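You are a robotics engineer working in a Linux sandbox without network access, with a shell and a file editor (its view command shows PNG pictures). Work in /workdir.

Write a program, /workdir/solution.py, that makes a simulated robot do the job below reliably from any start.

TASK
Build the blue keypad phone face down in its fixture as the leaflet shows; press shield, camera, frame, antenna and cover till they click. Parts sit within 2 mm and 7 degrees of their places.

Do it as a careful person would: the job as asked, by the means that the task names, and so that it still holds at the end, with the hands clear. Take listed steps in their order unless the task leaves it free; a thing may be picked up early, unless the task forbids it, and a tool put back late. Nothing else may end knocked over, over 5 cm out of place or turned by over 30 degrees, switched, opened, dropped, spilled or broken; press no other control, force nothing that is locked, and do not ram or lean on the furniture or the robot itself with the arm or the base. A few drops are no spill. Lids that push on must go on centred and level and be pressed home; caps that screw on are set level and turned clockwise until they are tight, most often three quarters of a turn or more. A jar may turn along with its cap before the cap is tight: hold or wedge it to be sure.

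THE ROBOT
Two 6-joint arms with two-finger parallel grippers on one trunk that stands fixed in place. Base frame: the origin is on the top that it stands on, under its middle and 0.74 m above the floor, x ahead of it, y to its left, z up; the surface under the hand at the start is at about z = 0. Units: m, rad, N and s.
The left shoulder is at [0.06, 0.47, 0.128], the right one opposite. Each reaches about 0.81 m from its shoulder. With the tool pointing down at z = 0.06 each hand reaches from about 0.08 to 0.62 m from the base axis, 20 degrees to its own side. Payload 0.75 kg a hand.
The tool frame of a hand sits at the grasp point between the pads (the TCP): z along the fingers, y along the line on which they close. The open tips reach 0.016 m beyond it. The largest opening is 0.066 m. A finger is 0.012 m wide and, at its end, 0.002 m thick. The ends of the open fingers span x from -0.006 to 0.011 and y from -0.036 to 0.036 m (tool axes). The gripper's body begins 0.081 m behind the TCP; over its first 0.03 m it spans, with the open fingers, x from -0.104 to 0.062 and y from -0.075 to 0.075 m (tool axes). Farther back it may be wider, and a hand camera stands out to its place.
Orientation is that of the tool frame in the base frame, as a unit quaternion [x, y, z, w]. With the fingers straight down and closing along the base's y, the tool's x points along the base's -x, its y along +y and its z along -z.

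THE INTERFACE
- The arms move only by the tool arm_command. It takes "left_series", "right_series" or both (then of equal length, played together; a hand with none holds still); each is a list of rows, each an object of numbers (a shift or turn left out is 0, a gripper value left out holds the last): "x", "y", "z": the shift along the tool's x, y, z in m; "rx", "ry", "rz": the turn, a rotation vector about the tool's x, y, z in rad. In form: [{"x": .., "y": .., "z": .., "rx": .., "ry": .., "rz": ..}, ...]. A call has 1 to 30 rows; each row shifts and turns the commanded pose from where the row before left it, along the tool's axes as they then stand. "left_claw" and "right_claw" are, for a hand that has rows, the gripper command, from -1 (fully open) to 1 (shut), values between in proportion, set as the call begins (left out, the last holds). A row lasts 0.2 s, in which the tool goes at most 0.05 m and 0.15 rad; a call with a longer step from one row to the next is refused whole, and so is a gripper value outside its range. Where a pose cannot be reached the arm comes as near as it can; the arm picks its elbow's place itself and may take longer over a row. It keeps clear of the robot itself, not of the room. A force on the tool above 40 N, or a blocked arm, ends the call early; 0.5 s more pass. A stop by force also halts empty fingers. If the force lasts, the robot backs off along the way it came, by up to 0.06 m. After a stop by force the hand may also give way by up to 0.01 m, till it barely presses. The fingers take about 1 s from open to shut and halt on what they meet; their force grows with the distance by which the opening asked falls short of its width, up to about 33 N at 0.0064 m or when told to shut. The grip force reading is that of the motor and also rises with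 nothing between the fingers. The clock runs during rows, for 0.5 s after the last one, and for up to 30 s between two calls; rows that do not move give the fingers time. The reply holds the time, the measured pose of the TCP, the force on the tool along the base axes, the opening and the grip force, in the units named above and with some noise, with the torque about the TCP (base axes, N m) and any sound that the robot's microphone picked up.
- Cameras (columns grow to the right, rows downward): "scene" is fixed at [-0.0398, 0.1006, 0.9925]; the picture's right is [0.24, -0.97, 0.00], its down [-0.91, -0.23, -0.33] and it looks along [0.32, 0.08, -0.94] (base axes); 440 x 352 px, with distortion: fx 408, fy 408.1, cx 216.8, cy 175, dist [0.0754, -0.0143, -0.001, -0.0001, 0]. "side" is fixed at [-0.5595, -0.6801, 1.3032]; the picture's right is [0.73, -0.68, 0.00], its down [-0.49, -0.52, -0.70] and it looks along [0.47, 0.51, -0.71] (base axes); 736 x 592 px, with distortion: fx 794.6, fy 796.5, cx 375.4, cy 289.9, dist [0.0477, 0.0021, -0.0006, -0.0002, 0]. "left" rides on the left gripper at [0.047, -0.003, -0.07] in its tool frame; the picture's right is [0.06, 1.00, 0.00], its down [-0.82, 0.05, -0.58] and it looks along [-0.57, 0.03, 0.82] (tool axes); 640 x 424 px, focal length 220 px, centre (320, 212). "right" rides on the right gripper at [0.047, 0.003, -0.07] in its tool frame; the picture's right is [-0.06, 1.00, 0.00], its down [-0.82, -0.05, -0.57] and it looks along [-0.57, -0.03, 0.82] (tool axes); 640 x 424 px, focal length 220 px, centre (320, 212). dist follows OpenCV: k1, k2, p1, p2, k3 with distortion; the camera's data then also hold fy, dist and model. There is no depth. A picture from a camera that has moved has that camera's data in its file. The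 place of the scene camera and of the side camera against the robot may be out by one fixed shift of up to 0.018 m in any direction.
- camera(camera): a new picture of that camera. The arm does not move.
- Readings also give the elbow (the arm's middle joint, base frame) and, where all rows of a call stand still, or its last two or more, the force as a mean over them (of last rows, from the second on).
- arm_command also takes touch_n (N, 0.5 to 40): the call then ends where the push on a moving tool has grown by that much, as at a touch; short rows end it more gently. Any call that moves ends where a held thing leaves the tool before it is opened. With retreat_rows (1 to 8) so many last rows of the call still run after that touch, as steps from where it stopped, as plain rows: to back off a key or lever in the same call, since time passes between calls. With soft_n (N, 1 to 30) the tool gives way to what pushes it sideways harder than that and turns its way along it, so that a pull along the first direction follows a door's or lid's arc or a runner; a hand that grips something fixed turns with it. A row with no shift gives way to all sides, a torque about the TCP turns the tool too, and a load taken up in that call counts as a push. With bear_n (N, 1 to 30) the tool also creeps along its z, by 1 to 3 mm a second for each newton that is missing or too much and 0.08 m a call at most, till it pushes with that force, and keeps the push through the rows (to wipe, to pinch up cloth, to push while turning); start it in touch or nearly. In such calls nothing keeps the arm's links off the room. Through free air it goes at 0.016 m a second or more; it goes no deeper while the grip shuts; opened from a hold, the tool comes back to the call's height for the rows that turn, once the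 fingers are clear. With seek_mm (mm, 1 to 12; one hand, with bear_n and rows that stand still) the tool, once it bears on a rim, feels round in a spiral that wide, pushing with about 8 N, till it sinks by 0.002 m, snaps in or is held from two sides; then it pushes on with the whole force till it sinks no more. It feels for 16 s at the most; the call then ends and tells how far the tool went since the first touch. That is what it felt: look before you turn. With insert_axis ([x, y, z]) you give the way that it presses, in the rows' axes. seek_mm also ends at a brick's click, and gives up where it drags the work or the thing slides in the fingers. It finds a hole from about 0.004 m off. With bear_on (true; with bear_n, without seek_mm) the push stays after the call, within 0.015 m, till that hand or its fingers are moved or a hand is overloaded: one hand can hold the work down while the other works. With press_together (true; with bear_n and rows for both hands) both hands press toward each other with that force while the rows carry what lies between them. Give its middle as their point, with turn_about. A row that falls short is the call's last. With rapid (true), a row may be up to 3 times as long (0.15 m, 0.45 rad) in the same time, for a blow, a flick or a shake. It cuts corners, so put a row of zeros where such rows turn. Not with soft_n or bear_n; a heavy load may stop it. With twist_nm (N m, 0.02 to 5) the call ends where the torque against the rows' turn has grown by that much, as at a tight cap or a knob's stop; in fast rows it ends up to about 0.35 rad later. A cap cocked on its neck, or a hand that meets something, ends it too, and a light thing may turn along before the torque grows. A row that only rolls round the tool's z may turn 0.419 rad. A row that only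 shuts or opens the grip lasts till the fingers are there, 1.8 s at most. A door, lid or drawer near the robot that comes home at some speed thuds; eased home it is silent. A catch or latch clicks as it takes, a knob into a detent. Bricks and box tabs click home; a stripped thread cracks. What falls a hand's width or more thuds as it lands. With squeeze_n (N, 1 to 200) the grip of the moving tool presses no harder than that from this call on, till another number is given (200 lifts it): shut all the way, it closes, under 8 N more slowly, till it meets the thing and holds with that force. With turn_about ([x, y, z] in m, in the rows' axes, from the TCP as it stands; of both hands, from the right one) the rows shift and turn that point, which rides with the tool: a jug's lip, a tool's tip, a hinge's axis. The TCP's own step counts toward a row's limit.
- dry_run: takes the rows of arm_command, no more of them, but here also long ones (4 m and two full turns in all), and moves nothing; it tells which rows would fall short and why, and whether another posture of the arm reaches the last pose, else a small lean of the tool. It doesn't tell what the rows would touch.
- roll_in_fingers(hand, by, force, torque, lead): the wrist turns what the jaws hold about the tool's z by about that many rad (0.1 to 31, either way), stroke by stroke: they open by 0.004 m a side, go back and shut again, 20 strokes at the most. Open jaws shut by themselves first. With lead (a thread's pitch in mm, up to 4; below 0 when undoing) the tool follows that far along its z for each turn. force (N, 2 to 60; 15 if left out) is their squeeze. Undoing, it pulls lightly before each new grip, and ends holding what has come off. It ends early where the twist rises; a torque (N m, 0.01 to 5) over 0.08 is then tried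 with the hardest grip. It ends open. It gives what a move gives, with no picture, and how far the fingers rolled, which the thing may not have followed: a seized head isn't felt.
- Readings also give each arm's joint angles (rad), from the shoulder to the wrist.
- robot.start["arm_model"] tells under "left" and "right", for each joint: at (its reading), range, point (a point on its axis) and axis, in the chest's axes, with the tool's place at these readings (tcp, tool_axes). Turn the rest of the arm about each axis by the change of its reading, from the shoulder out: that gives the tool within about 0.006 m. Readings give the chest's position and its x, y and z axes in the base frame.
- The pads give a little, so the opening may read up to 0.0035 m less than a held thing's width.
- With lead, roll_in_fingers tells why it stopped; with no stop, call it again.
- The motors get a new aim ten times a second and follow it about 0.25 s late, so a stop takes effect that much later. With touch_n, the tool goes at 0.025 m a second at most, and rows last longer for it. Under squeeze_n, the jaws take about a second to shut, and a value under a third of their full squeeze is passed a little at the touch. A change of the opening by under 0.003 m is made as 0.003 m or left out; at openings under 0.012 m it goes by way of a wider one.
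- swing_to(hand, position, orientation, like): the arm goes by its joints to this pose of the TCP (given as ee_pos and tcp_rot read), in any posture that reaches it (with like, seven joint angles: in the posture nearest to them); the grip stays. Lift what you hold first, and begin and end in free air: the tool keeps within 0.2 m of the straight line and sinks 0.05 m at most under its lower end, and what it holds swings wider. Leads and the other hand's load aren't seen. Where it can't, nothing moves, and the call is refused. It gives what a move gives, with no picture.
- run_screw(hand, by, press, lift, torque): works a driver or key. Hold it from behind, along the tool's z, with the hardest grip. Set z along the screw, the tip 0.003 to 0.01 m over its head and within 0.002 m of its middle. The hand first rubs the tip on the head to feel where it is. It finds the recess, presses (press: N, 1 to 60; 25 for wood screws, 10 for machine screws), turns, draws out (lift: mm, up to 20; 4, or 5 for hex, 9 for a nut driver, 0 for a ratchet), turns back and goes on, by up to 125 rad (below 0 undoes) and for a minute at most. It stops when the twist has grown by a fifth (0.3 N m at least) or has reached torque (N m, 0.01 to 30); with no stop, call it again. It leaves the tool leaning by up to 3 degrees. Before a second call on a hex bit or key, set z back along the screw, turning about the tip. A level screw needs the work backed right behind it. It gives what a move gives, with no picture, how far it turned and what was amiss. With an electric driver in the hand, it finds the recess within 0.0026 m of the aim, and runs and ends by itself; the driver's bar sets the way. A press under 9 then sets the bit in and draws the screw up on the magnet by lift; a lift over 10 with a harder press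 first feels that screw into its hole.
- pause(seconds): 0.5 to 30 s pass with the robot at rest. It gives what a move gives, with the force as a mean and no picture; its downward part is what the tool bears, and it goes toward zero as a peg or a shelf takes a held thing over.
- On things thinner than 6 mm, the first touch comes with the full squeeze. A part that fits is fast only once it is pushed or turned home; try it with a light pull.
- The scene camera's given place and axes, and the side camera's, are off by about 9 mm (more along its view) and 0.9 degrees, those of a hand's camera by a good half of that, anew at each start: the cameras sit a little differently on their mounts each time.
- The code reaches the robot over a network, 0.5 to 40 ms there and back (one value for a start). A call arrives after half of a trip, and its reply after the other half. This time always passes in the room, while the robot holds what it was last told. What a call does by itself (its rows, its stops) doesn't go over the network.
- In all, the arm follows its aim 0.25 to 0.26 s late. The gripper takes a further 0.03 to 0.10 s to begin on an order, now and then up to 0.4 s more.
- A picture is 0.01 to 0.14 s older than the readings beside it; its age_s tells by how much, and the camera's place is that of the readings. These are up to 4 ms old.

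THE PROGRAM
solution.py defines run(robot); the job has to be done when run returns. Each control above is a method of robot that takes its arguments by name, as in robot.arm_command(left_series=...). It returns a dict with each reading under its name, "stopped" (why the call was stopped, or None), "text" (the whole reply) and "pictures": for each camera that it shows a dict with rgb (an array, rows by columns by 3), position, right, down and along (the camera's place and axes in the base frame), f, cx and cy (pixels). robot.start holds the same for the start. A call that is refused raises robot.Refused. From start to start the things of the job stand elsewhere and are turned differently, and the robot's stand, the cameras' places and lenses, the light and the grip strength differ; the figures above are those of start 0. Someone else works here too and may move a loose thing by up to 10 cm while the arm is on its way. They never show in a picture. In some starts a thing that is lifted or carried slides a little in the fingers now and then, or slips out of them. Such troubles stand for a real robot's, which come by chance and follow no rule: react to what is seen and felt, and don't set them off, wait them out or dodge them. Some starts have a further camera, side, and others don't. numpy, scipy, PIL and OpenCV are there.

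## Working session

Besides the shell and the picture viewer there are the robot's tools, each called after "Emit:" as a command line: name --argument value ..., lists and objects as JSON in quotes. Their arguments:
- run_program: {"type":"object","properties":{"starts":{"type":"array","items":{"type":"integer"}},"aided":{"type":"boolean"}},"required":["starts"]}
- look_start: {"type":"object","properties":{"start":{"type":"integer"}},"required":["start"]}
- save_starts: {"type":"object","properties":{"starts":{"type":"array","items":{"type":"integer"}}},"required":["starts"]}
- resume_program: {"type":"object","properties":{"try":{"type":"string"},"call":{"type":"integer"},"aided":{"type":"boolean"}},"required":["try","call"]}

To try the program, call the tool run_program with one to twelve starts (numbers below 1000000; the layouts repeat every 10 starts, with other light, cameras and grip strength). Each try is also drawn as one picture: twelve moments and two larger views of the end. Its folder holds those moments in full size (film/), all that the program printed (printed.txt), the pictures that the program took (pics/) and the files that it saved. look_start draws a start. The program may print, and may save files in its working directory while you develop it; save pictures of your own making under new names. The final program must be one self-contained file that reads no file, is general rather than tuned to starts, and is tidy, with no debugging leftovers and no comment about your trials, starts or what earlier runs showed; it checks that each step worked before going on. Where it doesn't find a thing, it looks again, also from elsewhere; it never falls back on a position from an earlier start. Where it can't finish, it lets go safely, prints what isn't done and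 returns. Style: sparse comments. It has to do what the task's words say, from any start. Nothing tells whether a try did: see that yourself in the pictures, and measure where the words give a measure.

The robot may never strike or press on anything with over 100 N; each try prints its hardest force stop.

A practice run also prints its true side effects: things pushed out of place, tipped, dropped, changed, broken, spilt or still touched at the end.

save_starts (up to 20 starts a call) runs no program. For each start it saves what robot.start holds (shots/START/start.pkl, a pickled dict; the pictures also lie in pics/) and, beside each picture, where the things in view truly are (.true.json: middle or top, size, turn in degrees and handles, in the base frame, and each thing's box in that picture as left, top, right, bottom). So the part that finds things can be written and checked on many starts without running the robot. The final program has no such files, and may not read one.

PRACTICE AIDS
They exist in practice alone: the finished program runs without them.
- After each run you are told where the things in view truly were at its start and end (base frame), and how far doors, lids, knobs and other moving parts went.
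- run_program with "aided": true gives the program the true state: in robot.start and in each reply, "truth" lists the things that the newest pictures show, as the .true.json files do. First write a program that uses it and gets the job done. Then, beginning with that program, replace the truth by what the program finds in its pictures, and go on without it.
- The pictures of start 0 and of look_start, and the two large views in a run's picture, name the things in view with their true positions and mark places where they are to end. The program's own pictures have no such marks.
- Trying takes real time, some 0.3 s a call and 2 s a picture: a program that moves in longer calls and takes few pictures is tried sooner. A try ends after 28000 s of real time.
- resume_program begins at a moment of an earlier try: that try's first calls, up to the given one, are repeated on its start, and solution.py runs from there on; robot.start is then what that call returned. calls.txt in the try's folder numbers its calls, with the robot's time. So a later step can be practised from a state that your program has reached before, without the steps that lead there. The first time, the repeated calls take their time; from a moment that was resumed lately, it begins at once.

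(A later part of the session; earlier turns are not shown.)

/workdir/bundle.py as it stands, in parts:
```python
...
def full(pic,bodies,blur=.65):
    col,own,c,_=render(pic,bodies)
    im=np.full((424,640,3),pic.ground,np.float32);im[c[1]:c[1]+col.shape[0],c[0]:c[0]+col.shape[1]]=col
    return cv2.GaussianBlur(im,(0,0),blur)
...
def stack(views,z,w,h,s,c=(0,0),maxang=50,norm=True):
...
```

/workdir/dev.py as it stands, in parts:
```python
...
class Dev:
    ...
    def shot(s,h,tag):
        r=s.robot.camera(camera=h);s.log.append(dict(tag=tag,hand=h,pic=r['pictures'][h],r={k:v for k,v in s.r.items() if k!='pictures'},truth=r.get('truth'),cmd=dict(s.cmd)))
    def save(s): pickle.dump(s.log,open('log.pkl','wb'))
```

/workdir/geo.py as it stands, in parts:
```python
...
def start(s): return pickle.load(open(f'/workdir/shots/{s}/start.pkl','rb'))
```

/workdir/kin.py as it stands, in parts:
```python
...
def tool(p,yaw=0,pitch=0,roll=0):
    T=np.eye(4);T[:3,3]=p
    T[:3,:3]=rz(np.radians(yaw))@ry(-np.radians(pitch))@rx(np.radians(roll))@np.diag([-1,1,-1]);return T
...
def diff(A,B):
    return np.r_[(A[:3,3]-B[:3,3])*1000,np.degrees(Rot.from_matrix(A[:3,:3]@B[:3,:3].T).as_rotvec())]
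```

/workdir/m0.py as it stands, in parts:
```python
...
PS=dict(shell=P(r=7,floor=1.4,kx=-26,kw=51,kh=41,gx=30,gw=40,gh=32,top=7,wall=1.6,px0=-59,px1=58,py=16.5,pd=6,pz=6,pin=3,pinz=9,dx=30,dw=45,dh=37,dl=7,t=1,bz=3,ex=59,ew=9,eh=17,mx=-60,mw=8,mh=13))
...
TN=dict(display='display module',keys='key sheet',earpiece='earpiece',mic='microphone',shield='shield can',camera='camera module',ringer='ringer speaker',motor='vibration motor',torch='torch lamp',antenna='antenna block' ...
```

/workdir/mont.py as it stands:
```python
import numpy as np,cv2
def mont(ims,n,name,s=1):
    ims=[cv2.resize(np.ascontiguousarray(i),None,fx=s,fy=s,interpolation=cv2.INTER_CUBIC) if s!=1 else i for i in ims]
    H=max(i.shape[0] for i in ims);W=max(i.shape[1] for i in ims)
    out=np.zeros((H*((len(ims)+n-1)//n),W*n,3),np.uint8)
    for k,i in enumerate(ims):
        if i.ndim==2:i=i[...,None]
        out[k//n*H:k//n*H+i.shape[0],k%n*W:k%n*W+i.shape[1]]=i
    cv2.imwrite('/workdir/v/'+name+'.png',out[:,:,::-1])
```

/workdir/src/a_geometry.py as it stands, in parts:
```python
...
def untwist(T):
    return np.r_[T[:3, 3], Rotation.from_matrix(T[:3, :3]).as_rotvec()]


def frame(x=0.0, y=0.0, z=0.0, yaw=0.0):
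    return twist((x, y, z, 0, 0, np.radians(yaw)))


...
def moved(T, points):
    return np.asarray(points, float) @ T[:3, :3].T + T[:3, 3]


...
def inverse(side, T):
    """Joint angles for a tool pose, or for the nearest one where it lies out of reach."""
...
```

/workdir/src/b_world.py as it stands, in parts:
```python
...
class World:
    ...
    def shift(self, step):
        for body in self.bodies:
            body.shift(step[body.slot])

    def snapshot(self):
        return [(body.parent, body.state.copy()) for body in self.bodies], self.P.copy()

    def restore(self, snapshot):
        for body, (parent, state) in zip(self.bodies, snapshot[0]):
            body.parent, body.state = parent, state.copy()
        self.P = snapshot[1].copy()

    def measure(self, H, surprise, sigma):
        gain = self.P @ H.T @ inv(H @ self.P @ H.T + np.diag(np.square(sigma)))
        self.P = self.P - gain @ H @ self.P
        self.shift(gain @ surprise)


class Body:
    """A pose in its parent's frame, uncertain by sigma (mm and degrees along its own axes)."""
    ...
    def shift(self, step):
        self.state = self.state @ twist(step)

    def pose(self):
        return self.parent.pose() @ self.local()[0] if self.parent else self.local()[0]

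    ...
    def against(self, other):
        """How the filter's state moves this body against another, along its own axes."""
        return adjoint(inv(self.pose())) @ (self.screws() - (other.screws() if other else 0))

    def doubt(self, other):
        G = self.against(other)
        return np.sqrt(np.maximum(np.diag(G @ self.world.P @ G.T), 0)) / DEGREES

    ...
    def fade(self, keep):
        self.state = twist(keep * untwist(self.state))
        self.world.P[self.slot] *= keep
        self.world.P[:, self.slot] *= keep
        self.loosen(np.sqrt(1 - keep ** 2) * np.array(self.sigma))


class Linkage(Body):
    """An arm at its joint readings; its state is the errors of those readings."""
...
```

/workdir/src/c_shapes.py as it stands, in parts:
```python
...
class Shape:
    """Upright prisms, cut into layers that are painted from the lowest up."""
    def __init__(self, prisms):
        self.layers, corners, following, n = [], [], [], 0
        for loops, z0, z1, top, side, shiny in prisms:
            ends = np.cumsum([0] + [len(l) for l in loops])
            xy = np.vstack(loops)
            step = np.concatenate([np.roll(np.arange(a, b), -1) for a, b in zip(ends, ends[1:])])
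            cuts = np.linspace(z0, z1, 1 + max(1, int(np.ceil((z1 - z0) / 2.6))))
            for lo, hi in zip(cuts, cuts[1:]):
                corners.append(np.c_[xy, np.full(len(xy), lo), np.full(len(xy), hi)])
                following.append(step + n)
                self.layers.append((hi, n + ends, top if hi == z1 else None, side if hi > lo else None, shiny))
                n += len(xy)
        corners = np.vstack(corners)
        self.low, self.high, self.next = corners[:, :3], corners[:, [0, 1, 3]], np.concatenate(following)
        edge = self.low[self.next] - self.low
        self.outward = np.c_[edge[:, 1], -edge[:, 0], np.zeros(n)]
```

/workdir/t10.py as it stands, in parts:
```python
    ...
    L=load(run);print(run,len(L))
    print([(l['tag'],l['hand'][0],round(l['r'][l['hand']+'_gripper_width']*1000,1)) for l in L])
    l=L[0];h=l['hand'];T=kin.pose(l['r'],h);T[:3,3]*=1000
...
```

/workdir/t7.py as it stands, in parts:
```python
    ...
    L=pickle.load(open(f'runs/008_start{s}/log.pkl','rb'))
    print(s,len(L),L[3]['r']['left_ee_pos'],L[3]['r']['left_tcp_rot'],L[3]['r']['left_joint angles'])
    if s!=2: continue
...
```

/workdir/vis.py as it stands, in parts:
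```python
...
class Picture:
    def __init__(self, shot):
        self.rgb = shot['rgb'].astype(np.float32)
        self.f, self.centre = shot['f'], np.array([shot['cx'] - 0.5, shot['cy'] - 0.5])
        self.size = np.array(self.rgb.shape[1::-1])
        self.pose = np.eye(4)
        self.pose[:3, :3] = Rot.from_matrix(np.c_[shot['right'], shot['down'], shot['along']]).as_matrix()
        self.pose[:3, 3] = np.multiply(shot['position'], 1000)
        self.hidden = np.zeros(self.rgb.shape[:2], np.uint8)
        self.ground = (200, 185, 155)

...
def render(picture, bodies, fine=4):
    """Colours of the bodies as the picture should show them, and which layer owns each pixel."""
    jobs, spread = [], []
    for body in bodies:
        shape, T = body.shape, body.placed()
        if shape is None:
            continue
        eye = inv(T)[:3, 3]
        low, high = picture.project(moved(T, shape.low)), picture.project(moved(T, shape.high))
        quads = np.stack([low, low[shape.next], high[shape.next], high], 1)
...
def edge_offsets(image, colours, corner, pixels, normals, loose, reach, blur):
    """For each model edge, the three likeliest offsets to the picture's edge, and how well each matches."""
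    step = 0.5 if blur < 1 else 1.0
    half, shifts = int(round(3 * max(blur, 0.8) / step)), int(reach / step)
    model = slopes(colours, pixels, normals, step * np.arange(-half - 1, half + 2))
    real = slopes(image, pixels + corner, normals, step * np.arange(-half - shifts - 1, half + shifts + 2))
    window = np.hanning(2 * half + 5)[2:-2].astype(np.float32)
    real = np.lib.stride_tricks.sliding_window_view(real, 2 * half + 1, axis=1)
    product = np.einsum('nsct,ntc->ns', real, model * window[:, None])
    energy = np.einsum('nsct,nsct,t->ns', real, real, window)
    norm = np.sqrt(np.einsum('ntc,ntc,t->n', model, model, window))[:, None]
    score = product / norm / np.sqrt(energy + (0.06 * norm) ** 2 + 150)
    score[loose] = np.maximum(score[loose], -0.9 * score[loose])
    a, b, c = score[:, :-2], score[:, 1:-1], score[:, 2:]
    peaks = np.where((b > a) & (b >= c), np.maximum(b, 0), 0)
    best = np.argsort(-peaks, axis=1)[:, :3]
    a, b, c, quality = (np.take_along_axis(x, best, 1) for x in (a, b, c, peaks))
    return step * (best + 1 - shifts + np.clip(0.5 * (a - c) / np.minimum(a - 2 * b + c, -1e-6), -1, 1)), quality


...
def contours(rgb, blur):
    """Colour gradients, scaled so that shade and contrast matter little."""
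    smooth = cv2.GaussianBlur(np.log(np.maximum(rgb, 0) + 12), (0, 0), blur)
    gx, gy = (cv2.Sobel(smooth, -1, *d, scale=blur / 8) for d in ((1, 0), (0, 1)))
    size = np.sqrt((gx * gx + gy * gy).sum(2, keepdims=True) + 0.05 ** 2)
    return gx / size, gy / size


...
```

```bash
cd /workdir && python - <<'E'
s=open('src/c_shapes.py').read()
s=s.replace("""        self.outward = np.c_[edge[:, 1], -edge[:, 0], np.zeros(n)]
""","""        self.outward = np.c_[edge[:, 1], -edge[:, 0], np.zeros(n)]
        self.half, self.top = np.abs(self.low[:, :2]).max(0), self.high[:, 2].max()
        self.radius = norm(self.low[:, :2], axis=1).max()
""")
open('src/c_shapes.py','w').write(s)
E
cat > src/e_vision.py <<'E'
# ---------------------------------------------------------------- vision

FINGER = np.array([(9.0, 11.0, -20.0), (3.0, 2.0, 16.0), (3.0, 0.0, 16.0), (-6.0, 0.0, 16.0), (-16.0, 0.5, -30.0)])
SLACK = DEGREES * (0.08, 0.08, 0.08, 0.04, 0.04, 0.04)


class Picture:
    def __init__(self, shot, arm):
        self.rgb, self.arm, self.opening = shot['rgb'].astype(np.float32), arm, arm.opening
        self.f, self.centre = shot['f'], np.array([shot['cx'] - 0.5, shot['cy'] - 0.5])
        self.size = np.array(self.rgb.shape[1::-1])
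        self.reading = camera_pose(shot) @ inv(arm.mount)
        self.ground = BOARD

    def seen_pose(self, body):
        return inv(self.arm.camera.pose()) @ body.pose()

    def project(self, points):
        return points[..., :2] / np.maximum(points[..., 2:], 5) * self.f + self.centre

    def rays(self, pixels):
        return np.c_[(pixels - self.centre) / self.f, np.ones(len(pixels))]

    def finger_corners(self):
        return [(FINGER + (0, self.opening / 2, 0)) * (1, side, 1) for side in (-1, 1)]

    def fingers(self, fine=1):
        mask = np.zeros(self.size[::-1] * fine, np.uint8)
        for corners, border in zip(self.finger_corners(), (-9, self.size[0] + 9)):
            line = self.project(moved(self.seen_pose(self.arm.tool), corners))
            line = np.vstack([(border, line[0, 1] - 8), line, 4 * line[-1] - 3 * line[-2], (border, 900)])
            cv2.fillPoly(mask, [np.int32(((line + 0.5) * fine - 0.5) * 16)], 1, shift=4)
        return mask

    def shows(self, body):
        points = moved(self.seen_pose(body), body.shape.high)
        pixels = self.project(points)
        return ((points[:, 2] > 30) & (pixels > 0).all(1) & (pixels < self.size).all(1)).any() and points[:, 2].min() > 10


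def camera_pose(shot):
    T = frame(*np.multiply(shot['position'], 1000))
    T[:3, :3] = Rotation.from_matrix(np.c_[shot['right'], shot['down'], shot['along']]).as_matrix()
    return T


def render(picture, bodies, fine=4):
    """Colours of the bodies as the picture should show them, and which layer owns each pixel."""
    jobs, spread = [], []
    for body in bodies:
        shape, T, level = body.shape, picture.seen_pose(body), body.pose()[2, 3]
        low, high = picture.project(moved(T, shape.low)), picture.project(moved(T, shape.high))
        quads = np.stack([low, low[shape.next], high[shape.next], high], 1)
        facing = ((inv(T)[:3, 3] - shape.low) * shape.outward).sum(1) > 0
        spread += [low, high]
        jobs += [(level + layer[0], body, layer, quads, facing) for layer in shape.layers]
    spread = np.vstack(spread)
    corner = np.clip(spread.min(0) - 8, 0, picture.size - 16).astype(int)
    w, h = np.clip(spread.max(0) + 8, corner + 16, picture.size).astype(int) - corner
    canvas = np.empty((h * fine, w * fine, 3), np.uint8)
    cv2.rectangle(canvas, (0, 0), (w * fine, h * fine), picture.ground, -1)
    owner = np.zeros((h, w), np.uint16)
    jobs.sort(key=lambda job: job[0])
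    for k, (_, body, (z, ends, top, side, _), quads, facing) in enumerate(jobs, 1):
        mine = quads[ends[0]:ends[-1]] - corner
        faces = []
        if side and facing[ends[0]:ends[-1]].any():
            faces.append((mine[facing[ends[0]:ends[-1]]], side))
        if top:
            faces.append((np.split(mine[:, 3], ends[1:-1] - ends[0]), top))
        for loops, colour in faces:
            cv2.fillPoly(canvas, [np.int32(((loop + 0.5) * fine - 0.5) * 16) for loop in loops], colour, shift=4)
            cv2.fillPoly(owner, [np.int32(loop * 16) for loop in loops], k, shift=4)
    colours = cv2.resize(canvas, (w, h), interpolation=cv2.INTER_AREA).astype(np.float32)
    return colours, owner, corner, np.array([(0, 0, 1)] + [(bodies.index(j[1]), j[2][0], j[2][4]) for j in jobs])


def slopes(image, pixels, normals, taps):
    along = normals[:, ::-1] * [-1, 1]
    total = 0
    for side in (-1, 0, 1):
        grid = np.float32(pixels[:, None] + side * along[:, None] + taps[:, None] * normals[:, None])
        total = total + cv2.remap(image, grid[..., 0], grid[..., 1], cv2.INTER_CUBIC, borderMode=cv2.BORDER_REPLICATE)
    return (total[:, 2:] - total[:, :-2]) / 3


def edge_offsets(picture, colours, corner, pixels, normals, shiny, reach, blur):
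    """For each drawn edge, the three likeliest offsets to the picture's edge, and how well each matches."""
    image = picture.rgb if blur < 1 else cv2.GaussianBlur(picture.rgb, (0, 0), np.sqrt(blur ** 2 - 0.4))
    step = 0.5 if blur < 1 else 1.0
    half, shifts = int(round(3 * max(blur, 0.8) / step)), int(reach / step)
    model = slopes(colours, pixels - corner, normals, step * np.arange(-half - 1, half + 2))
    real = slopes(image, pixels, normals, step * np.arange(-half - shifts - 1, half + shifts + 2))
    window = np.hanning(2 * half + 5)[2:-2].astype(np.float32)
    product, energy = (np.lib.stride_tricks.sliding_window_view(a, 2 * half + 1, axis=1) for a in (real, (real ** 2).sum(2)))
    product, energy = np.einsum('nsct,ntc->ns', product, model * window[:, None]), energy @ window
    size = np.sqrt((model ** 2).sum(2) @ window + 1e-6)[:, None]
    score = product / size / np.sqrt(energy + (0.06 * size) ** 2 + 150)
    score[shiny] = np.maximum(score[shiny], -0.9 * score[shiny])
    a, b, c = score[:, :-2], score[:, 1:-1], score[:, 2:]
    peaks = np.where((b > a) & (b >= c), np.maximum(b, 0), 0)
    best = np.argsort(-peaks, axis=1)[:, :3]
    a, b, c, quality = (np.take_along_axis(x, best, 1) for x in (a, b, c, peaks))
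    return step * (best + 1 - shifts + np.clip(0.5 * (a - c) / np.minimum(a - 2 * b + c, -1e-6), -1, 1)), quality


def body_edges(picture, bodies, blur):
    colours, owner, corner, layers = render(picture, bodies)
    colours = cv2.GaussianBlur(colours, (0, 0), blur)
    gx, gy = (cv2.Sobel(colours, -1, *d, scale=1 / 8) for d in ((1, 0), (0, 1)))
    xx, yy, xy = (cv2.transform(a * b, np.ones((1, 3))) for a, b in ((gx, gx), (gy, gy), (gx, gy)))
    strength = np.sqrt(xx + yy)
    h, w = owner.shape
    free = cv2.dilate(picture.fingers(), np.ones((7, 7), np.uint8))[corner[1]:corner[1] + h, corner[0]:corner[0] + w] == 0
    cells = (strength * free)[2:2 + (h - 4) // 3 * 3, 2:2 + (w - 4) // 3 * 3]
    cells = cells.reshape(len(cells) // 3, 3, -1, 3).transpose(0, 2, 1, 3).reshape(len(cells) // 3, -1, 9)
    row, col = np.nonzero(cells.max(2) > 8 / blur)
    best = cells[row, col].argmax(1)
    v, u = 2 + 3 * row + best // 3, 2 + 3 * col + best % 3
    angle = 0.5 * np.arctan2(2 * xy[v, u], xx[v, u] - yy[v, u])
    du, dv = np.rint(np.cos(angle)).astype(int), np.rint(np.sin(angle)).astype(int)
    front = cv2.dilate(owner, np.ones((3, 3), np.uint8))[v, u]
    keep = (strength[v, u] >= np.maximum(strength[v + dv, u + du], strength[v - dv, u - du])) & (front > 0)
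    u, v, angle, (which, height, _) = u[keep], v[keep], angle[keep], layers[front[keep]].T
    shiny = cv2.dilate(np.uint8(layers[:, 2])[owner], np.ones((3, 3), np.uint8))[v, u] > 0
    pixels, which = np.c_[u, v] + corner * 1.0, which.astype(int)
    rays, T = picture.rays(pixels), np.array([picture.seen_pose(body) for body in bodies])[which]
    depth = (height + (T[:, :3, 2] * T[:, :3, 3]).sum(1)) / (rays * T[:, :3, 2]).sum(1)
    return colours, corner, pixels, np.c_[np.cos(angle), np.sin(angle)], shiny, which, rays * depth[:, None]


def finger_edges(picture, bodies, blur):
    cover = cv2.resize(np.float32(picture.fingers(4)), tuple(picture.size), interpolation=cv2.INTER_AREA)
    colours = cv2.GaussianBlur(np.dstack([170 - 140 * cover] * 3), (0, 0), blur)
    points, normals = [], []
    for corners in picture.finger_corners():
        corners = moved(picture.seen_pose(bodies[0]), corners)
        for a, b, shares in ((1, 0, (0.03, 0.8, 30)), (1, 2, (0.5, 0.5, 1)), (2, 3, (0.15, 0.85, 5)), (3, 4, (0.05, 0.8, 30))):
            along = np.diff(picture.project(corners[[a, b]]), axis=0)[0]
            points += [corners[a] + share * (corners[b] - corners[a]) for share in np.linspace(*shares)]
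            normals += [along[::-1] * (1, -1) / norm(along)] * shares[2]
    points, nothing = np.array(points), np.zeros(len(points), int)
    return colours, np.zeros(2), picture.project(points), np.array(normals), nothing > 0, nothing, points


def fit(picture, bodies, reaches=(4, 2.5), edges=body_edges):
    """Updates the filter so that the bodies' edges lie on the picture's; notes on each body how well it matches."""
    camera = picture.arm.camera
    world, done = camera.world, 0
    picture.arm.assume(picture.reading)
    for reach in reaches:
        blur = 0.65 if reach <= 5 else reach / 7
        colours, corner, pixels, normals, shiny, which, points = edges(picture, bodies, blur)
        for body in bodies:
            body.match, body.seen = 0.0, 0
        if len(pixels) < 6:
            world.shift(np.zeros(len(world.P)) - done)
            return None
        offsets, quality = edge_offsets(picture, colours, corner, pixels, normals, shiny, reach, blur)
        pull = np.c_[normals, -(normals * points[:, :2] / points[:, 2:]).sum(1)] * picture.f / points[:, 2:]
        J, slack = np.zeros((len(pixels), 6 * len(bodies))), []
        for k, body in enumerate(bodies):
            back, mine = inv(picture.seen_pose(body)), which == k
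            local = pull[mine] @ back[:3, :3].T
            J[mine, 6 * k:6 * k + 6] = np.c_[local, np.cross(moved(back, points[mine]), local)]
            share = 0.12 / (body.shape.radius if body.shape else 30)
            slack += [np.eye(3) * 0.07 ** 2 + np.outer(back[:3, 3], back[:3, 3]) * share ** 2, np.diag(np.square([2, 2, 1])) * share ** 2]
        G = np.vstack([body.against(camera) for body in bodies])
        S = G @ world.P @ G.T + block_diag(*slack) + (G[:, camera.slot] * SLACK ** 2) @ G[:, camera.slot].T
        already = J @ G @ (np.zeros(len(world.P)) + done)
        change = np.zeros(len(pixels))
        for spread in np.geomspace(reach / 1.6, 0.6 * blur + 0.1, 10):
            belief = quality ** 4 * np.exp(-0.5 * ((offsets - change[:, None]) / spread) ** 2)
            sure = belief.sum(1)
            aim = (belief * offsets).sum(1) / (sure + 1e-12)
            weighted = J.T * (sure / (sure + 0.15) / (spread + 0.5) ** 2)
            A = weighted @ J
            mix = inv(np.eye(len(A)) + A @ S)
            push = mix @ (weighted @ (aim + already))
            change = J @ (S @ push) - already
        step = world.P @ (G.T @ push)
        world.shift(step - done)
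        done = step
        agree = (quality * (np.abs(offsets - change[:, None]) < 0.9)).max(1)
        for k in np.unique(which):
            bodies[k].match, bodies[k].seen = agree[which == k].mean(), (which == k).sum()
    P = world.P - world.P @ G.T @ mix @ A @ G @ world.P
    world.P = (P + P.T) / 2
    return dict(pixels=pixels, normals=normals, J=J, S=S, weight=sure / (sure + 0.15), residual=aim - change, agree=agree, which=which)


def contours(rgb, blur=1.1):
    """Colour gradients, scaled so that shade and contrast matter little."""
    smooth = cv2.GaussianBlur(np.log(np.maximum(rgb, 0) + 12), (0, 0), blur)
    gx, gy = (cv2.Sobel(smooth, -1, *d, scale=blur / 8) for d in ((1, 0), (0, 1)))
    size = np.sqrt((gx * gx + gy * gy).sum(2, keepdims=True) + 0.05 ** 2)
    return gx / size, gy / size


def plan_of(shape, yaw, scale, ground):
    half = int(np.abs(moved(frame(yaw=yaw), shape.low)[:, :2]).max() * scale) + 5
    plan = np.full((8 * half + 4, 8 * half + 4, 3), ground, np.uint8)
    corners = (moved(frame(yaw=yaw), shape.high)[:, :2] * scale + half + 0.5) * 4 - 0.5
    for _, ends, top, _, _ in sorted(shape.layers, key=lambda layer: layer[0]):
        if top:
            cv2.fillPoly(plan, np.split(np.int32(corners[ends[0]:ends[-1]] * 16), ends[1:-1] - ends[0]), top, shift=4)
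    return cv2.resize(plan, (2 * half + 1,) * 2, interpolation=cv2.INTER_AREA).astype(np.float32)


def candidates(picture, pose, shape, span, turn, count=3):
    """Likely poses of a shape that lies in the plane of the given pose, within span and turn of it, best first."""
    picture.arm.assume(picture.reading)
    T = inv(picture.arm.camera.pose()) @ pose
    scale = float(np.clip(22 / shape.radius, 0.3 if span > 60 else 0.55, 1.6))
    half = int((span + shape.radius) * scale) + 6
    x, y = np.meshgrid(*[np.arange(-half, half + 1) / scale] * 2)
    grid = np.float32(picture.project(moved(T, np.stack([x, y, np.full_like(x, 0.7 * shape.top)], -1))))
    shrink = max(picture.f / norm(T[:3, 3]) / scale, 1)
    view = cv2.remap(cv2.GaussianBlur(picture.rgb, (0, 0), 0.4 * shrink), grid, None, cv2.INTER_LINEAR,
                     borderMode=cv2.BORDER_REPLICATE)
    shown = cv2.remap(1 - picture.fingers(), grid, None, cv2.INTER_NEAREST)
    shown = cv2.erode(shown, np.ones((3, 3), np.uint8)).astype(np.float32)
    seen = [g * shown[..., None] for g in contours(view)]
    found, steps = [], int(turn / np.degrees(2.2 / scale / shape.radius) + 0.7)
    for yaw in np.linspace(-turn, turn, 2 * steps + 1) if steps else [0]:
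        model = contours(plan_of(shape, yaw, scale, picture.ground))
        weight = sum((g * g).sum(2) for g in model)
        score = sum(cv2.matchTemplate(a, b, cv2.TM_CCORR) for a, b in zip(seen, model))
        score /= cv2.matchTemplate(shown, weight, cv2.TM_CCORR) + 0.25 * weight.sum()
        middle = len(score) // 2
        peaks = (score == cv2.dilate(score, np.ones((7, 7), np.uint8))) & (score > 0.6 * score.max())
        for v, u in zip(*np.nonzero(peaks)):
            if np.hypot(u - middle, v - middle) <= span * scale:
                found.append((score[v, u], (u - middle) / scale, (v - middle) / scale, yaw))
    kept = []
    for c in sorted(found, reverse=True):
        if all(np.hypot(c[1] - k[1], c[2] - k[2]) > 4 / scale or abs(c[3] - k[3]) > 20 for k in kept):
            kept.append(c)
        if len(kept) == count:
            break
    return [(score, pose @ frame(x, y, 0, yaw)) for score, x, y, yaw in kept]


class Limb:
    """An arm's place in the filter: its base, joints, tool and camera."""

    def __init__(self, world, name, start):
        self.name, self.side = name, 1 if name == 'left' else -1
        self.note(start)
        self.mount = inv(self.reading) @ camera_pose(start['pictures'][name])
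        self.base = Body(world, None, np.eye(4), (2, 2, 2, 0.3, 0.3, 0.3))
        self.linkage = Linkage(world, self.base, self.side)
        self.tool = Body(world, self.linkage, np.eye(4), (0.3, 0.3, 0.3, 0.15, 0.15, 0.15))
        self.camera = Body(world, self.tool, self.mount, (4, 4, 4, 0.6, 0.6, 0.6))
        self.linkage.readings, self.assumed = inverse(self.side, self.reading), self.reading

    def note(self, reply):
        self.reading = frame(*np.multiply(reply[self.name + '_ee_pos'], 1000))
        self.reading[:3, :3] = Rotation.from_quat(reply[self.name + '_tcp_rot']).as_matrix()
        self.opening = reply[self.name + '_gripper_width'] * 1000

    def assume(self, reading):
        if reading is not self.assumed:
            step = untwist(inv(self.assumed) @ reading)
            self.tool.fade(np.exp(-(norm(step[:3]) + 150 * norm(step[3:])) / 150))
            self.linkage.readings, self.assumed = inverse(self.side, reading), reading


E
cat > lab.py <<'E'
"dev helpers on top of src/"
import pickle,glob,os
def _src(*names):
    return ''.join(open(f).read() for n in names for f in sorted(glob.glob(f'/workdir/src/{n}*.py')))
exec(_src('a','b','c'))
BOARD=(200,185,155)
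if glob.glob('/workdir/src/d*.py'): exec(_src('d'))
exec(_src('e'))
from mont import mont
np.set_printoptions(precision=2,suppress=True,linewidth=200)
def load(run): return pickle.load(open(glob.glob(f'/workdir/runs/{run}*/log.pkl')[0],'rb'))
def start_of(n): return pickle.load(open(f'/workdir/shots/{n}/start.pkl','rb'))
def truth(l,n):
    t=[t for t in l['truth'] if t['name']==n][0]
    return frame(t['centre'][0]*1000,t['centre'][1]*1000,t['foot_top_z'][0]*1000,t['yaw'])
def u8(a,gamma=1): return np.uint8(255*(np.clip(a,0,255)/255)**gamma)
def six(T): return untwist(T)/DEGREES
def overlay(pic,bodies,s=3,box='auto',gamma=.7,res=None,fingers=True):
    pic.arm.assume(pic.reading)
    im=cv2.resize(u8(pic.rgb,gamma),None,fx=s,fy=s,interpolation=cv2.INTER_CUBIC)
    big=Picture.__new__(Picture);big.__dict__=dict(pic.__dict__);big.f=pic.f*s;big.centre=(pic.centre+.5)*s-.5;big.size=pic.size*s
    hid=pic.fingers(s)
    if bodies:
        col,own,c,_=render(big,bodies,1)
        e=(np.abs(col[1:,1:]-col[:-1,1:]).sum(2)+np.abs(col[1:,1:]-col[1:,:-1]).sum(2))>12
        v,u=np.nonzero(e);v=v+c[1];u=u+c[0];k=(hid[v,u]==0)&((u+v)%2==0)
        im[v[k],u[k]]=(255,0,255)
    if fingers:
        v,u=np.nonzero(hid-cv2.erode(hid,np.ones((3,3),np.uint8)));k=(u+v)%3==0;im[v[k],u[k]]=(0,255,255)
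    if res:
        for p,a in zip(res['pixels'],res['agree']): cv2.circle(im,tuple(np.int32((p+.5)*s)),1,(0,255,0) if a>.5 else (255,0,0),-1)
    if box=='auto': return im[c[1]:c[1]+own.shape[0],c[0]:c[0]+own.shape[1]]
    if box: return im[max(box[1],0)*s:box[3]*s,max(box[0],0)*s:box[2]*s]
    return im
def picture(l,arms):
    a=arms[l['hand']];a.note(l['r']);return Picture(l['pic'],a)
E
cat > t11.py <<'E'
from lab import *
import m0,time
W=World();st=start_of(0);arms={h:Limb(W,h,st) for h in('left','right')}
L=load('003_start0');L2=load('004_start0')
sh={n:Shape(getattr(m0,n)(m0.PS[n])) for n in m0.PS}
B={}
for n in('shell','pcb','inner','cover'):
    l=[l for l in L if l['tag']==m0.TN[n]][0];B[n]=Body(W,None,truth(l,m0.TN[n]),(.5,.5,.3,.1,.1,.5),sh[n])
B['fixture']=Body(W,None,frame(305,165,6,-90),(15,15,1,.1,.1,8),sh['fixture'])
A=arms['left']
V=[picture(l,arms) for l in L+L2 if l['hand']=='left' and l['tag']!='leaflet']
P0=W.P.copy()
for rnd in range(3):
    W.P=P0.copy()
    for i,p in enumerate(V):
        A.assume(p.reading);t=time.time()
        bs=[b for b in B.values() if p.shows(b) and norm(p.seen_pose(b)[:3,3])<330]
        if not bs: continue
        b=min(bs,key=lambda b:norm(p.project(p.seen_pose(b)[:3,3])-(320,100)))
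        d=norm(b.doubt(A.camera)[:3])
        if d>3 and rnd==0:
            sc,T=candidates(p,b.pose(),b.shape,30,10)[0]
            W.measure(b.against(A.camera)[[0,1,5]],untwist(inv(b.pose())@T)[[0,1,5]],[2,2,.03])
        before=p.seen_pose(b)
        fit(p,bs,(8,5,4,2.5) if rnd==0 else (4,2.5))
        if rnd!=1: print(i,'%.1f %.2fs'%(d,time.time()-t),six(inv(before)@p.seen_pose(b)),['%.2f'%b.match for b in bs])
    print(A.linkage.state*1000,six(inv(A.mount)@A.camera.state),six(A.base.state),A.camera.doubt(A.tool),six(B['fixture'].pose()))
pickle.dump((A.camera.state,A.mount),open('mount0.pkl','wb'))
mont([overlay(V[i],[b for b in B.values() if V[i].shows(b)],2,(100,0,540,330)) for i in(12,25,31,34)],2,'a')
E
python t11.py | cut -c1-150 | tail -75
```

```text
63 0.3 0.17s [0.02 0.01 0.04 0.01 0.   0.04] ['0.77', '0.75', '0.62', '0.80', '0.27']
64 0.2 0.17s [-0.03 -0.1   0.1  -0.    0.01 -0.  ] ['0.76', '0.76', '0.62', '0.81', '0.28']
65 0.2 0.20s [ 0.04  0.03 -0.09  0.01 -0.01 -0.01] ['0.76', '0.74', '0.61', '0.81', '0.30']
66 0.2 0.20s [-0.09 -0.02 -0.03  0.01 -0.01 -0.  ] ['0.76', '0.72', '0.61', '0.82', '0.29']
67 0.2 0.18s [ 0.02  0.01  0.01 -0.   -0.   -0.01] ['0.76', '0.71', '0.62', '0.83', '0.29']
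[  5.24   5.62   1.03  -3.63 -36.   -31.41] [ 4.38 -1.24 -1.72  0.01 -0.14  0.24] [-4.09 -2.09 -1.62  0.13 -0.42  0.38] [0.55 0.7  0.96 0.08 0.34 0.47
[  5.45  12.72  -3.27  -3.25 -33.3  -29.68] [ 4.5  -1.07 -1.72  0.   -0.28  0.28] [-4.15 -1.73 -2.26  0.05 -0.76  0.39] [0.53 0.7  0.96 0.08 0.34 0.48
0 18.7 0.02s [-0.26 -0.22  1.02 -0.06  0.08 -0.35] ['0.82']
1 0.8 0.02s [-0.29 -0.56 -0.45  0.02 -0.06  0.29] ['0.85']
2 0.7 0.02s [ 0.06  0.28 -0.19 -0.04 -0.03  0.08] ['0.84']
3 1.5 0.05s [ 0.47  0.39 -0.51 -0.18 -0.15 -0.14] ['0.75', '0.68']
4 0.5 0.05s [ 0.1  -0.09  0.4  -0.02  0.04  0.02] ['0.79', '0.77']
5 0.6 0.05s [-0.08  0.04 -0.35  0.01  0.02  0.03] ['0.77', '0.74']
6 1.3 0.06s [-0.21 -0.19  0.09  0.07 -0.08 -0.18] ['0.76', '0.52', '0.63', '0.40']
7 0.5 0.07s [ 0.15  0.08  0.22 -0.04 -0.1   0.06] ['0.79', '0.57', '0.66', '0.35']
8 0.5 0.06s [ 0.19  0.03 -0.24  0.01 -0.01  0.03] ['0.78', '0.56', '0.64', '0.23']
9 1.2 0.08s [-0.06 -0.13 -0.34  0.11 -0.09 -0.06] ['0.73', '0.75', '0.73', '0.66', '0.24']
10 0.5 0.08s [ 0.01 -0.16  0.21  0.01  0.06  0.03] ['0.73', '0.64', '0.69', '0.57', '0.11']
11 0.5 0.08s [-0.01  0.03 -0.12  0.02  0.01  0.01] ['0.76', '0.58', '0.68', '0.61', '0.15']
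12 3.7 0.07s [-0.33  1.23  0.31  0.31  0.03 -0.03] ['0.65', '0.65', '0.60', '0.24']
13 0.5 0.08s [ 0.28  0.1   0.01  0.19  0.03 -0.01] ['0.69', '0.69', '0.78', '0.84', '0.24']
14 0.5 0.06s [-0.04 -0.05 -0.09  0.09  0.11  0.02] ['0.72', '0.61', '0.71', '0.93', '0.26']
15 0.6 0.09s [ 0.08  0.18 -0.2   0.05 -0.07 -0.02] ['0.67', '0.66', '0.63', '0.87', '0.32']
16 0.4 0.09s [ 0.06 -0.16 -0.13  0.02  0.06 -0.  ] ['0.77', '0.75', '0.64', '0.85', '0.28']
17 0.5 0.07s [ 0.03  0.27 -0.17  0.01  0.05 -0.04] ['0.76', '0.80', '0.51', '0.79', '0.25']
18 0.6 0.08s [ 0.13 -0.32 -0.25 -0.04 -0.07  0.01] ['0.80', '0.65', '0.71', '0.68', '0.38']
19 0.4 0.08s [-0.04  0.02 -0.02  0.    0.05  0.05] ['0.74', '0.64', '0.67', '0.69', '0.25']
20 0.5 0.06s [-0.    0.05  0.07  0.05  0.   -0.06] ['0.64', '0.67', '0.68', '0.68', '0.24']
21 0.6 0.05s [-0.09 -0.62 -0.27  0.02 -0.05  0.07] ['0.77', '0.68', '0.80', '0.00']
22 0.5 0.05s [ 0.05 -0.18  0.01  0.06  0.03  0.  ] ['0.68', '0.66', '0.80', '0.00']
23 0.5 0.04s [ 0.32 -0.23 -0.03 -0.04 -0.04 -0.04] ['0.00', '0.61', '0.63', '0.74']
24 0.8 0.02s [ 0.27  0.01 -0.01  0.06 -0.02  0.05] ['0.17']
25 0.5 0.02s [ 0.26  0.09  0.17  0.03 -0.03 -0.05] ['0.18']
26 0.5 0.02s [ 0.63 -0.04  0.18 -0.01 -0.07 -0.02] ['0.21']
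28 0.7 0.05s [1.44 0.09 0.26 0.18 0.14 0.23] ['0.64', '0.93', '0.00', '0.19']
29 0.9 0.01s [ 2.11  0.95 -0.42  0.13 -0.45  0.01] ['0.24']
30 0.6 0.01s [ 0.27 -0.1  -0.1  -0.02 -0.05  0.  ] ['0.22']
31 0.5 0.01s [ 0.17  0.08 -0.07  0.01 -0.03 -0.03] ['0.25']
32 0.5 0.01s [ 0.06 -0.04 -0.04 -0.01 -0.01 -0.01] ['0.23']
33 0.5 0.01s [ 0.05  0.09 -0.06  0.01  0.   -0.04] ['0.26']
34 0.4 0.01s [ 0.06 -0.01 -0.07  0.   -0.   -0.01] ['0.24']
35 0.4 0.01s [ 0.05 -0.02 -0.05 -0.   -0.   -0.01] ['0.25']
36 0.4 0.01s [ 0.04  0.04 -0.05  0.01  0.   -0.  ] ['0.23']
37 0.4 0.01s [ 0.03  0.04 -0.04  0.01  0.   -0.01] ['0.22']
38 0.6 0.09s [-0.32  0.06 -0.1  -0.04  0.15  0.  ] ['0.76', '0.75', '0.63', '0.82', '0.29']
39 0.3 0.09s [-0.26 -0.07  0.06 -0.01  0.02  0.02] ['0.76', '0.71', '0.66', '0.83', '0.29']
40 0.3 0.09s [-0.05  0.06 -0.06 -0.   -0.01 -0.  ] ['0.76', '0.74', '0.61', '0.79', '0.30']
41 0.3 0.09s [ 0.03  0.05  0.05 -0.01  0.01 -0.01] ['0.77', '0.76', '0.60', '0.80', '0.29']
42 0.2 0.09s [-0.09  0.04 -0.    0.    0.01 -0.01] ['0.76', '0.73', '0.60', '0.78', '0.28']
43 0.3 0.09s [-0.13 -0.09 -0.11  0.01  0.01  0.02] ['0.76', '0.73', '0.62', '0.84', '0.30']
44 0.2 0.09s [-0.08  0.06  0.06  0.01  0.01 -0.  ] ['0.77', '0.73', '0.63', '0.86', '0.27']
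45 0.2 0.09s [ 0.2   0.03 -0.1  -0.   -0.01 -0.01] ['0.76', '0.74', '0.61', '0.81', '0.28']
46 0.2 0.09s [-0.06 -0.03  0.01 -0.02 -0.    0.01] ['0.76', '0.74', '0.62', '0.77', '0.29']
47 0.2 0.09s [-0.06  0.02 -0.05  0.   -0.01 -0.01] ['0.74', '0.74', '0.61', '0.77', '0.28']
48 0.3 0.09s [ 0.02 -0.09 -0.01  0.02  0.04  0.  ] ['0.74', '0.74', '0.63', '0.84', '0.27']
49 0.3 0.09s [-0.    0.13  0.08  0.01  0.02  0.  ] ['0.73', '0.72', '0.63', '0.89', '0.28']
50 0.3 0.09s [-0.16  0.07 -0.02 -0.01 -0.01  0.01] ['0.75', '0.76', '0.62', '0.81', '0.31']
51 0.3 0.09s [ 0.05 -0.01  0.14 -0.02 -0.01 -0.01] ['0.76', '0.73', '0.61', '0.77', '0.31']
52 0.2 0.09s [ 0.03 -0.03 -0.12 -0.01 -0.01 -0.01] ['0.76', '0.77', '0.62', '0.77', '0.30']
53 0.3 0.09s [ 0.   -0.03 -0.03  0.03 -0.01 -0.03] ['0.75', '0.74', '0.62', '0.82', '0.28']
54 0.2 0.09s [ 0.06 -0.1   0.   -0.01 -0.01  0.02] ['0.75', '0.75', '0.62', '0.82', '0.28']
55 0.3 0.09s [-0.03  0.15  0.01  0.02  0.02 -0.  ] ['0.75', '0.72', '0.62', '0.82', '0.30']
56 0.3 0.09s [-0.17  0.02  0.05 -0.01  0.03  0.01] ['0.75', '0.72', '0.62', '0.78', '0.27']
57 0.2 0.09s [ 0.01 -0.01 -0.   -0.01  0.02  0.  ] ['0.74', '0.68', '0.63', '0.79', '0.29']
58 0.3 0.09s [ 0.06 -0.01 -0.1   0.01 -0.   -0.  ] ['0.75', '0.75', '0.63', '0.85', '0.27']
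59 0.2 0.09s [-0.13  0.04 -0.08  0.    0.02  0.  ] ['0.73', '0.71', '0.63', '0.85', '0.27']
60 0.3 0.09s [ 0.05  0.08  0.16  0.02 -0.01 -0.  ] ['0.76', '0.75', '0.61', '0.80', '0.26']
61 0.3 0.09s [-0.15  0.01 -0.03 -0.02  0.   -0.02] ['0.77', '0.72', '0.62', '0.79', '0.27']
62 0.2 0.09s [ 0.    0.01 -0.1  -0.01  0.    0.  ] ['0.77', '0.69', '0.63', '0.78', '0.30']
63 0.3 0.09s [0.01 0.01 0.03 0.   0.01 0.04] ['0.77', '0.75', '0.63', '0.80', '0.28']
64 0.2 0.09s [-0.02 -0.1   0.11 -0.    0.01 -0.  ] ['0.76', '0.76', '0.62', '0.81', '0.29']
65 0.2 0.09s [ 0.04  0.03 -0.1   0.01 -0.01 -0.  ] ['0.76', '0.74', '0.62', '0.82', '0.26']
66 0.2 0.09s [-0.09 -0.03 -0.03  0.01  0.   -0.  ] ['0.76', '0.72', '0.61', '0.82', '0.28']
67 0.2 0.10s [ 0.02  0.    0.   -0.   -0.   -0.01] ['0.76', '0.71', '0.62', '0.83', '0.28']
[  5.38  14.86  -4.    -3.05 -32.8  -28.08] [ 4.54 -0.96 -1.91 -0.   -0.33  0.36] [-4.08 -1.7  -2.29  0.   -0.85  0.38] [0.53 0.7  0.96 0.08 0.34 0.48
```

```bash
cd /workdir && python - <<'E'
s=open('src/e_vision.py').read()
s=s.replace('''class Limb:''','''def settle_on(picture, body, poses, group, least):
    """Tries the body at each pose and keeps the fit that matches best, if any matches well enough."""
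    world, camera = body.world, picture.arm.camera
    picture.arm.assume(picture.reading)
    before, best, best_score = world.snapshot(), None, 0
    for pose in poses:
        world.measure(body.against(camera)[[0, 1, 5]], untwist(inv(body.pose()) @ pose)[[0, 1, 5]], (1.5, 1.5, 0.03))
        if fit(picture, group, (8, 5, 4, 2.5)):
            seen = sum(member.seen for member in group)
            match = sum(member.match * member.seen for member in group) / seen
            if match > least and match * seen / (seen + 15) > best_score:
                best, best_score = world.snapshot(), match * seen / (seen + 15)
        world.restore(before)
    if best:
        world.restore(best)
    return best_score


class Limb:''')
open('src/e_vision.py','w').write(s)
E
cat > t12.py <<'E'
from lab import *
import lab,m0,time
from scipy.optimize import least_squares
sh={n:Shape(getattr(m0,n)(m0.PS[n])) for n in m0.PS}
def calibrate(start,L):
    W=World();st=start_of(start);arms={h:Limb(W,h,st) for h in('left','right')};B={}
    for n in('shell','pcb','inner','cover'):
        l=[l for l in L if l['tag']==m0.TN[n]][0];B[n]=Body(W,None,truth(l,m0.TN[n]),(.5,.5,.3,.1,.1,.5),sh[n])
    B['fixture']=Body(W,None,frame(305,165,6,-90),(15,15,1,.1,.1,8),sh['fixture'])
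    A=arms['left'];V=[picture(l,arms) for l in L if l['hand']=='left' and l['tag']!='leaflet'];P0=W.P.copy();found=set()
    for rnd in range(2):
        W.P=P0.copy();e=[]
        for i,p in enumerate(V):
            A.assume(p.reading)
            bs=[b for b in B.values() if p.shows(b) and norm(p.seen_pose(b)[:3,3])<330]
            if not bs: continue
            b=min(bs,key=lambda b:norm(p.project(p.seen_pose(b)[:3,3])-(320,100)))
            if b not in found:
                if settle_on(p,b,[T for _,T in candidates(p,b.pose(),b.shape,40,15)],[b],.5): found.add(b)
                else: continue
            before=p.seen_pose(b);fit(p,[x for x in bs if x in found],(5,4,2.5));e.append(np.r_[six(inv(before)@p.seen_pose(b)),b.match])
    print(start,len(e),np.median(np.abs(e),0),A.linkage.state*1000,six(inv(A.mount)@A.camera.state),six(A.base.state),A.camera.doubt(A.tool),six(B['fixture'].pose()))
    return W,arms,V
if __name__=='__main__':
    D=[calibrate(0,load('003_start0')+load('004_start0')),calibrate(2,load('007_start2')),calibrate(3,load('007_start3')[:16]+load('007_start3')[-11:])]
    W,arms,V=D[0]
    ims=[overlay(V[i],[],3,(170,140,460,330)) for i in(29,31,33)]+[overlay(D[1][2][i],[],3,(170,140,460,330)) for i in(0,)]
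    mont(ims,2,'a')
E
python t12.py
```

```text
0 67 [0.06 0.05 0.08 0.02 0.02 0.01 0.73] [  7.34   4.6   -2.1   -5.01 -33.98 -41.58] [ 3.61 -0.98 -2.07 -0.02  0.25 -0.36] [-4.75 -1.4  -2.72  0.15 -0.31  0.39] [0.54 0.69 0.95 0.08 0.34 0.48] [309.74 170.42   8.11  -0.14  -0.   -89.98]
2 38 [0.22 0.38 0.2  0.04 0.05 0.05 0.71] [ -3.39   4.64   1.62 -15.67  40.   102.07] [-5.86 -3.07  3.46 -0.15 -0.2   0.13] [ 4.36  0.1  -1.52  0.15 -0.34 -0.59] [0.49 0.37 0.5  0.05 0.34 0.48] [309.85 170.35   7.62   0.12  -0.04 -90.02]
3 27 [0.2  0.29 0.17 0.06 0.06 0.06 0.72] [-5.2  -5.26  9.22 10.55  5.69 34.7 ] [-0.14 -3.38 -2.43  0.39 -0.32  0.21] [ 2.75  0.21  0.07 -0.   -0.01 -0.17] [0.55 0.4  0.53 0.06 0.34 0.48] [309.49 170.21   7.49   0.07  -0.07 -90.06]
```

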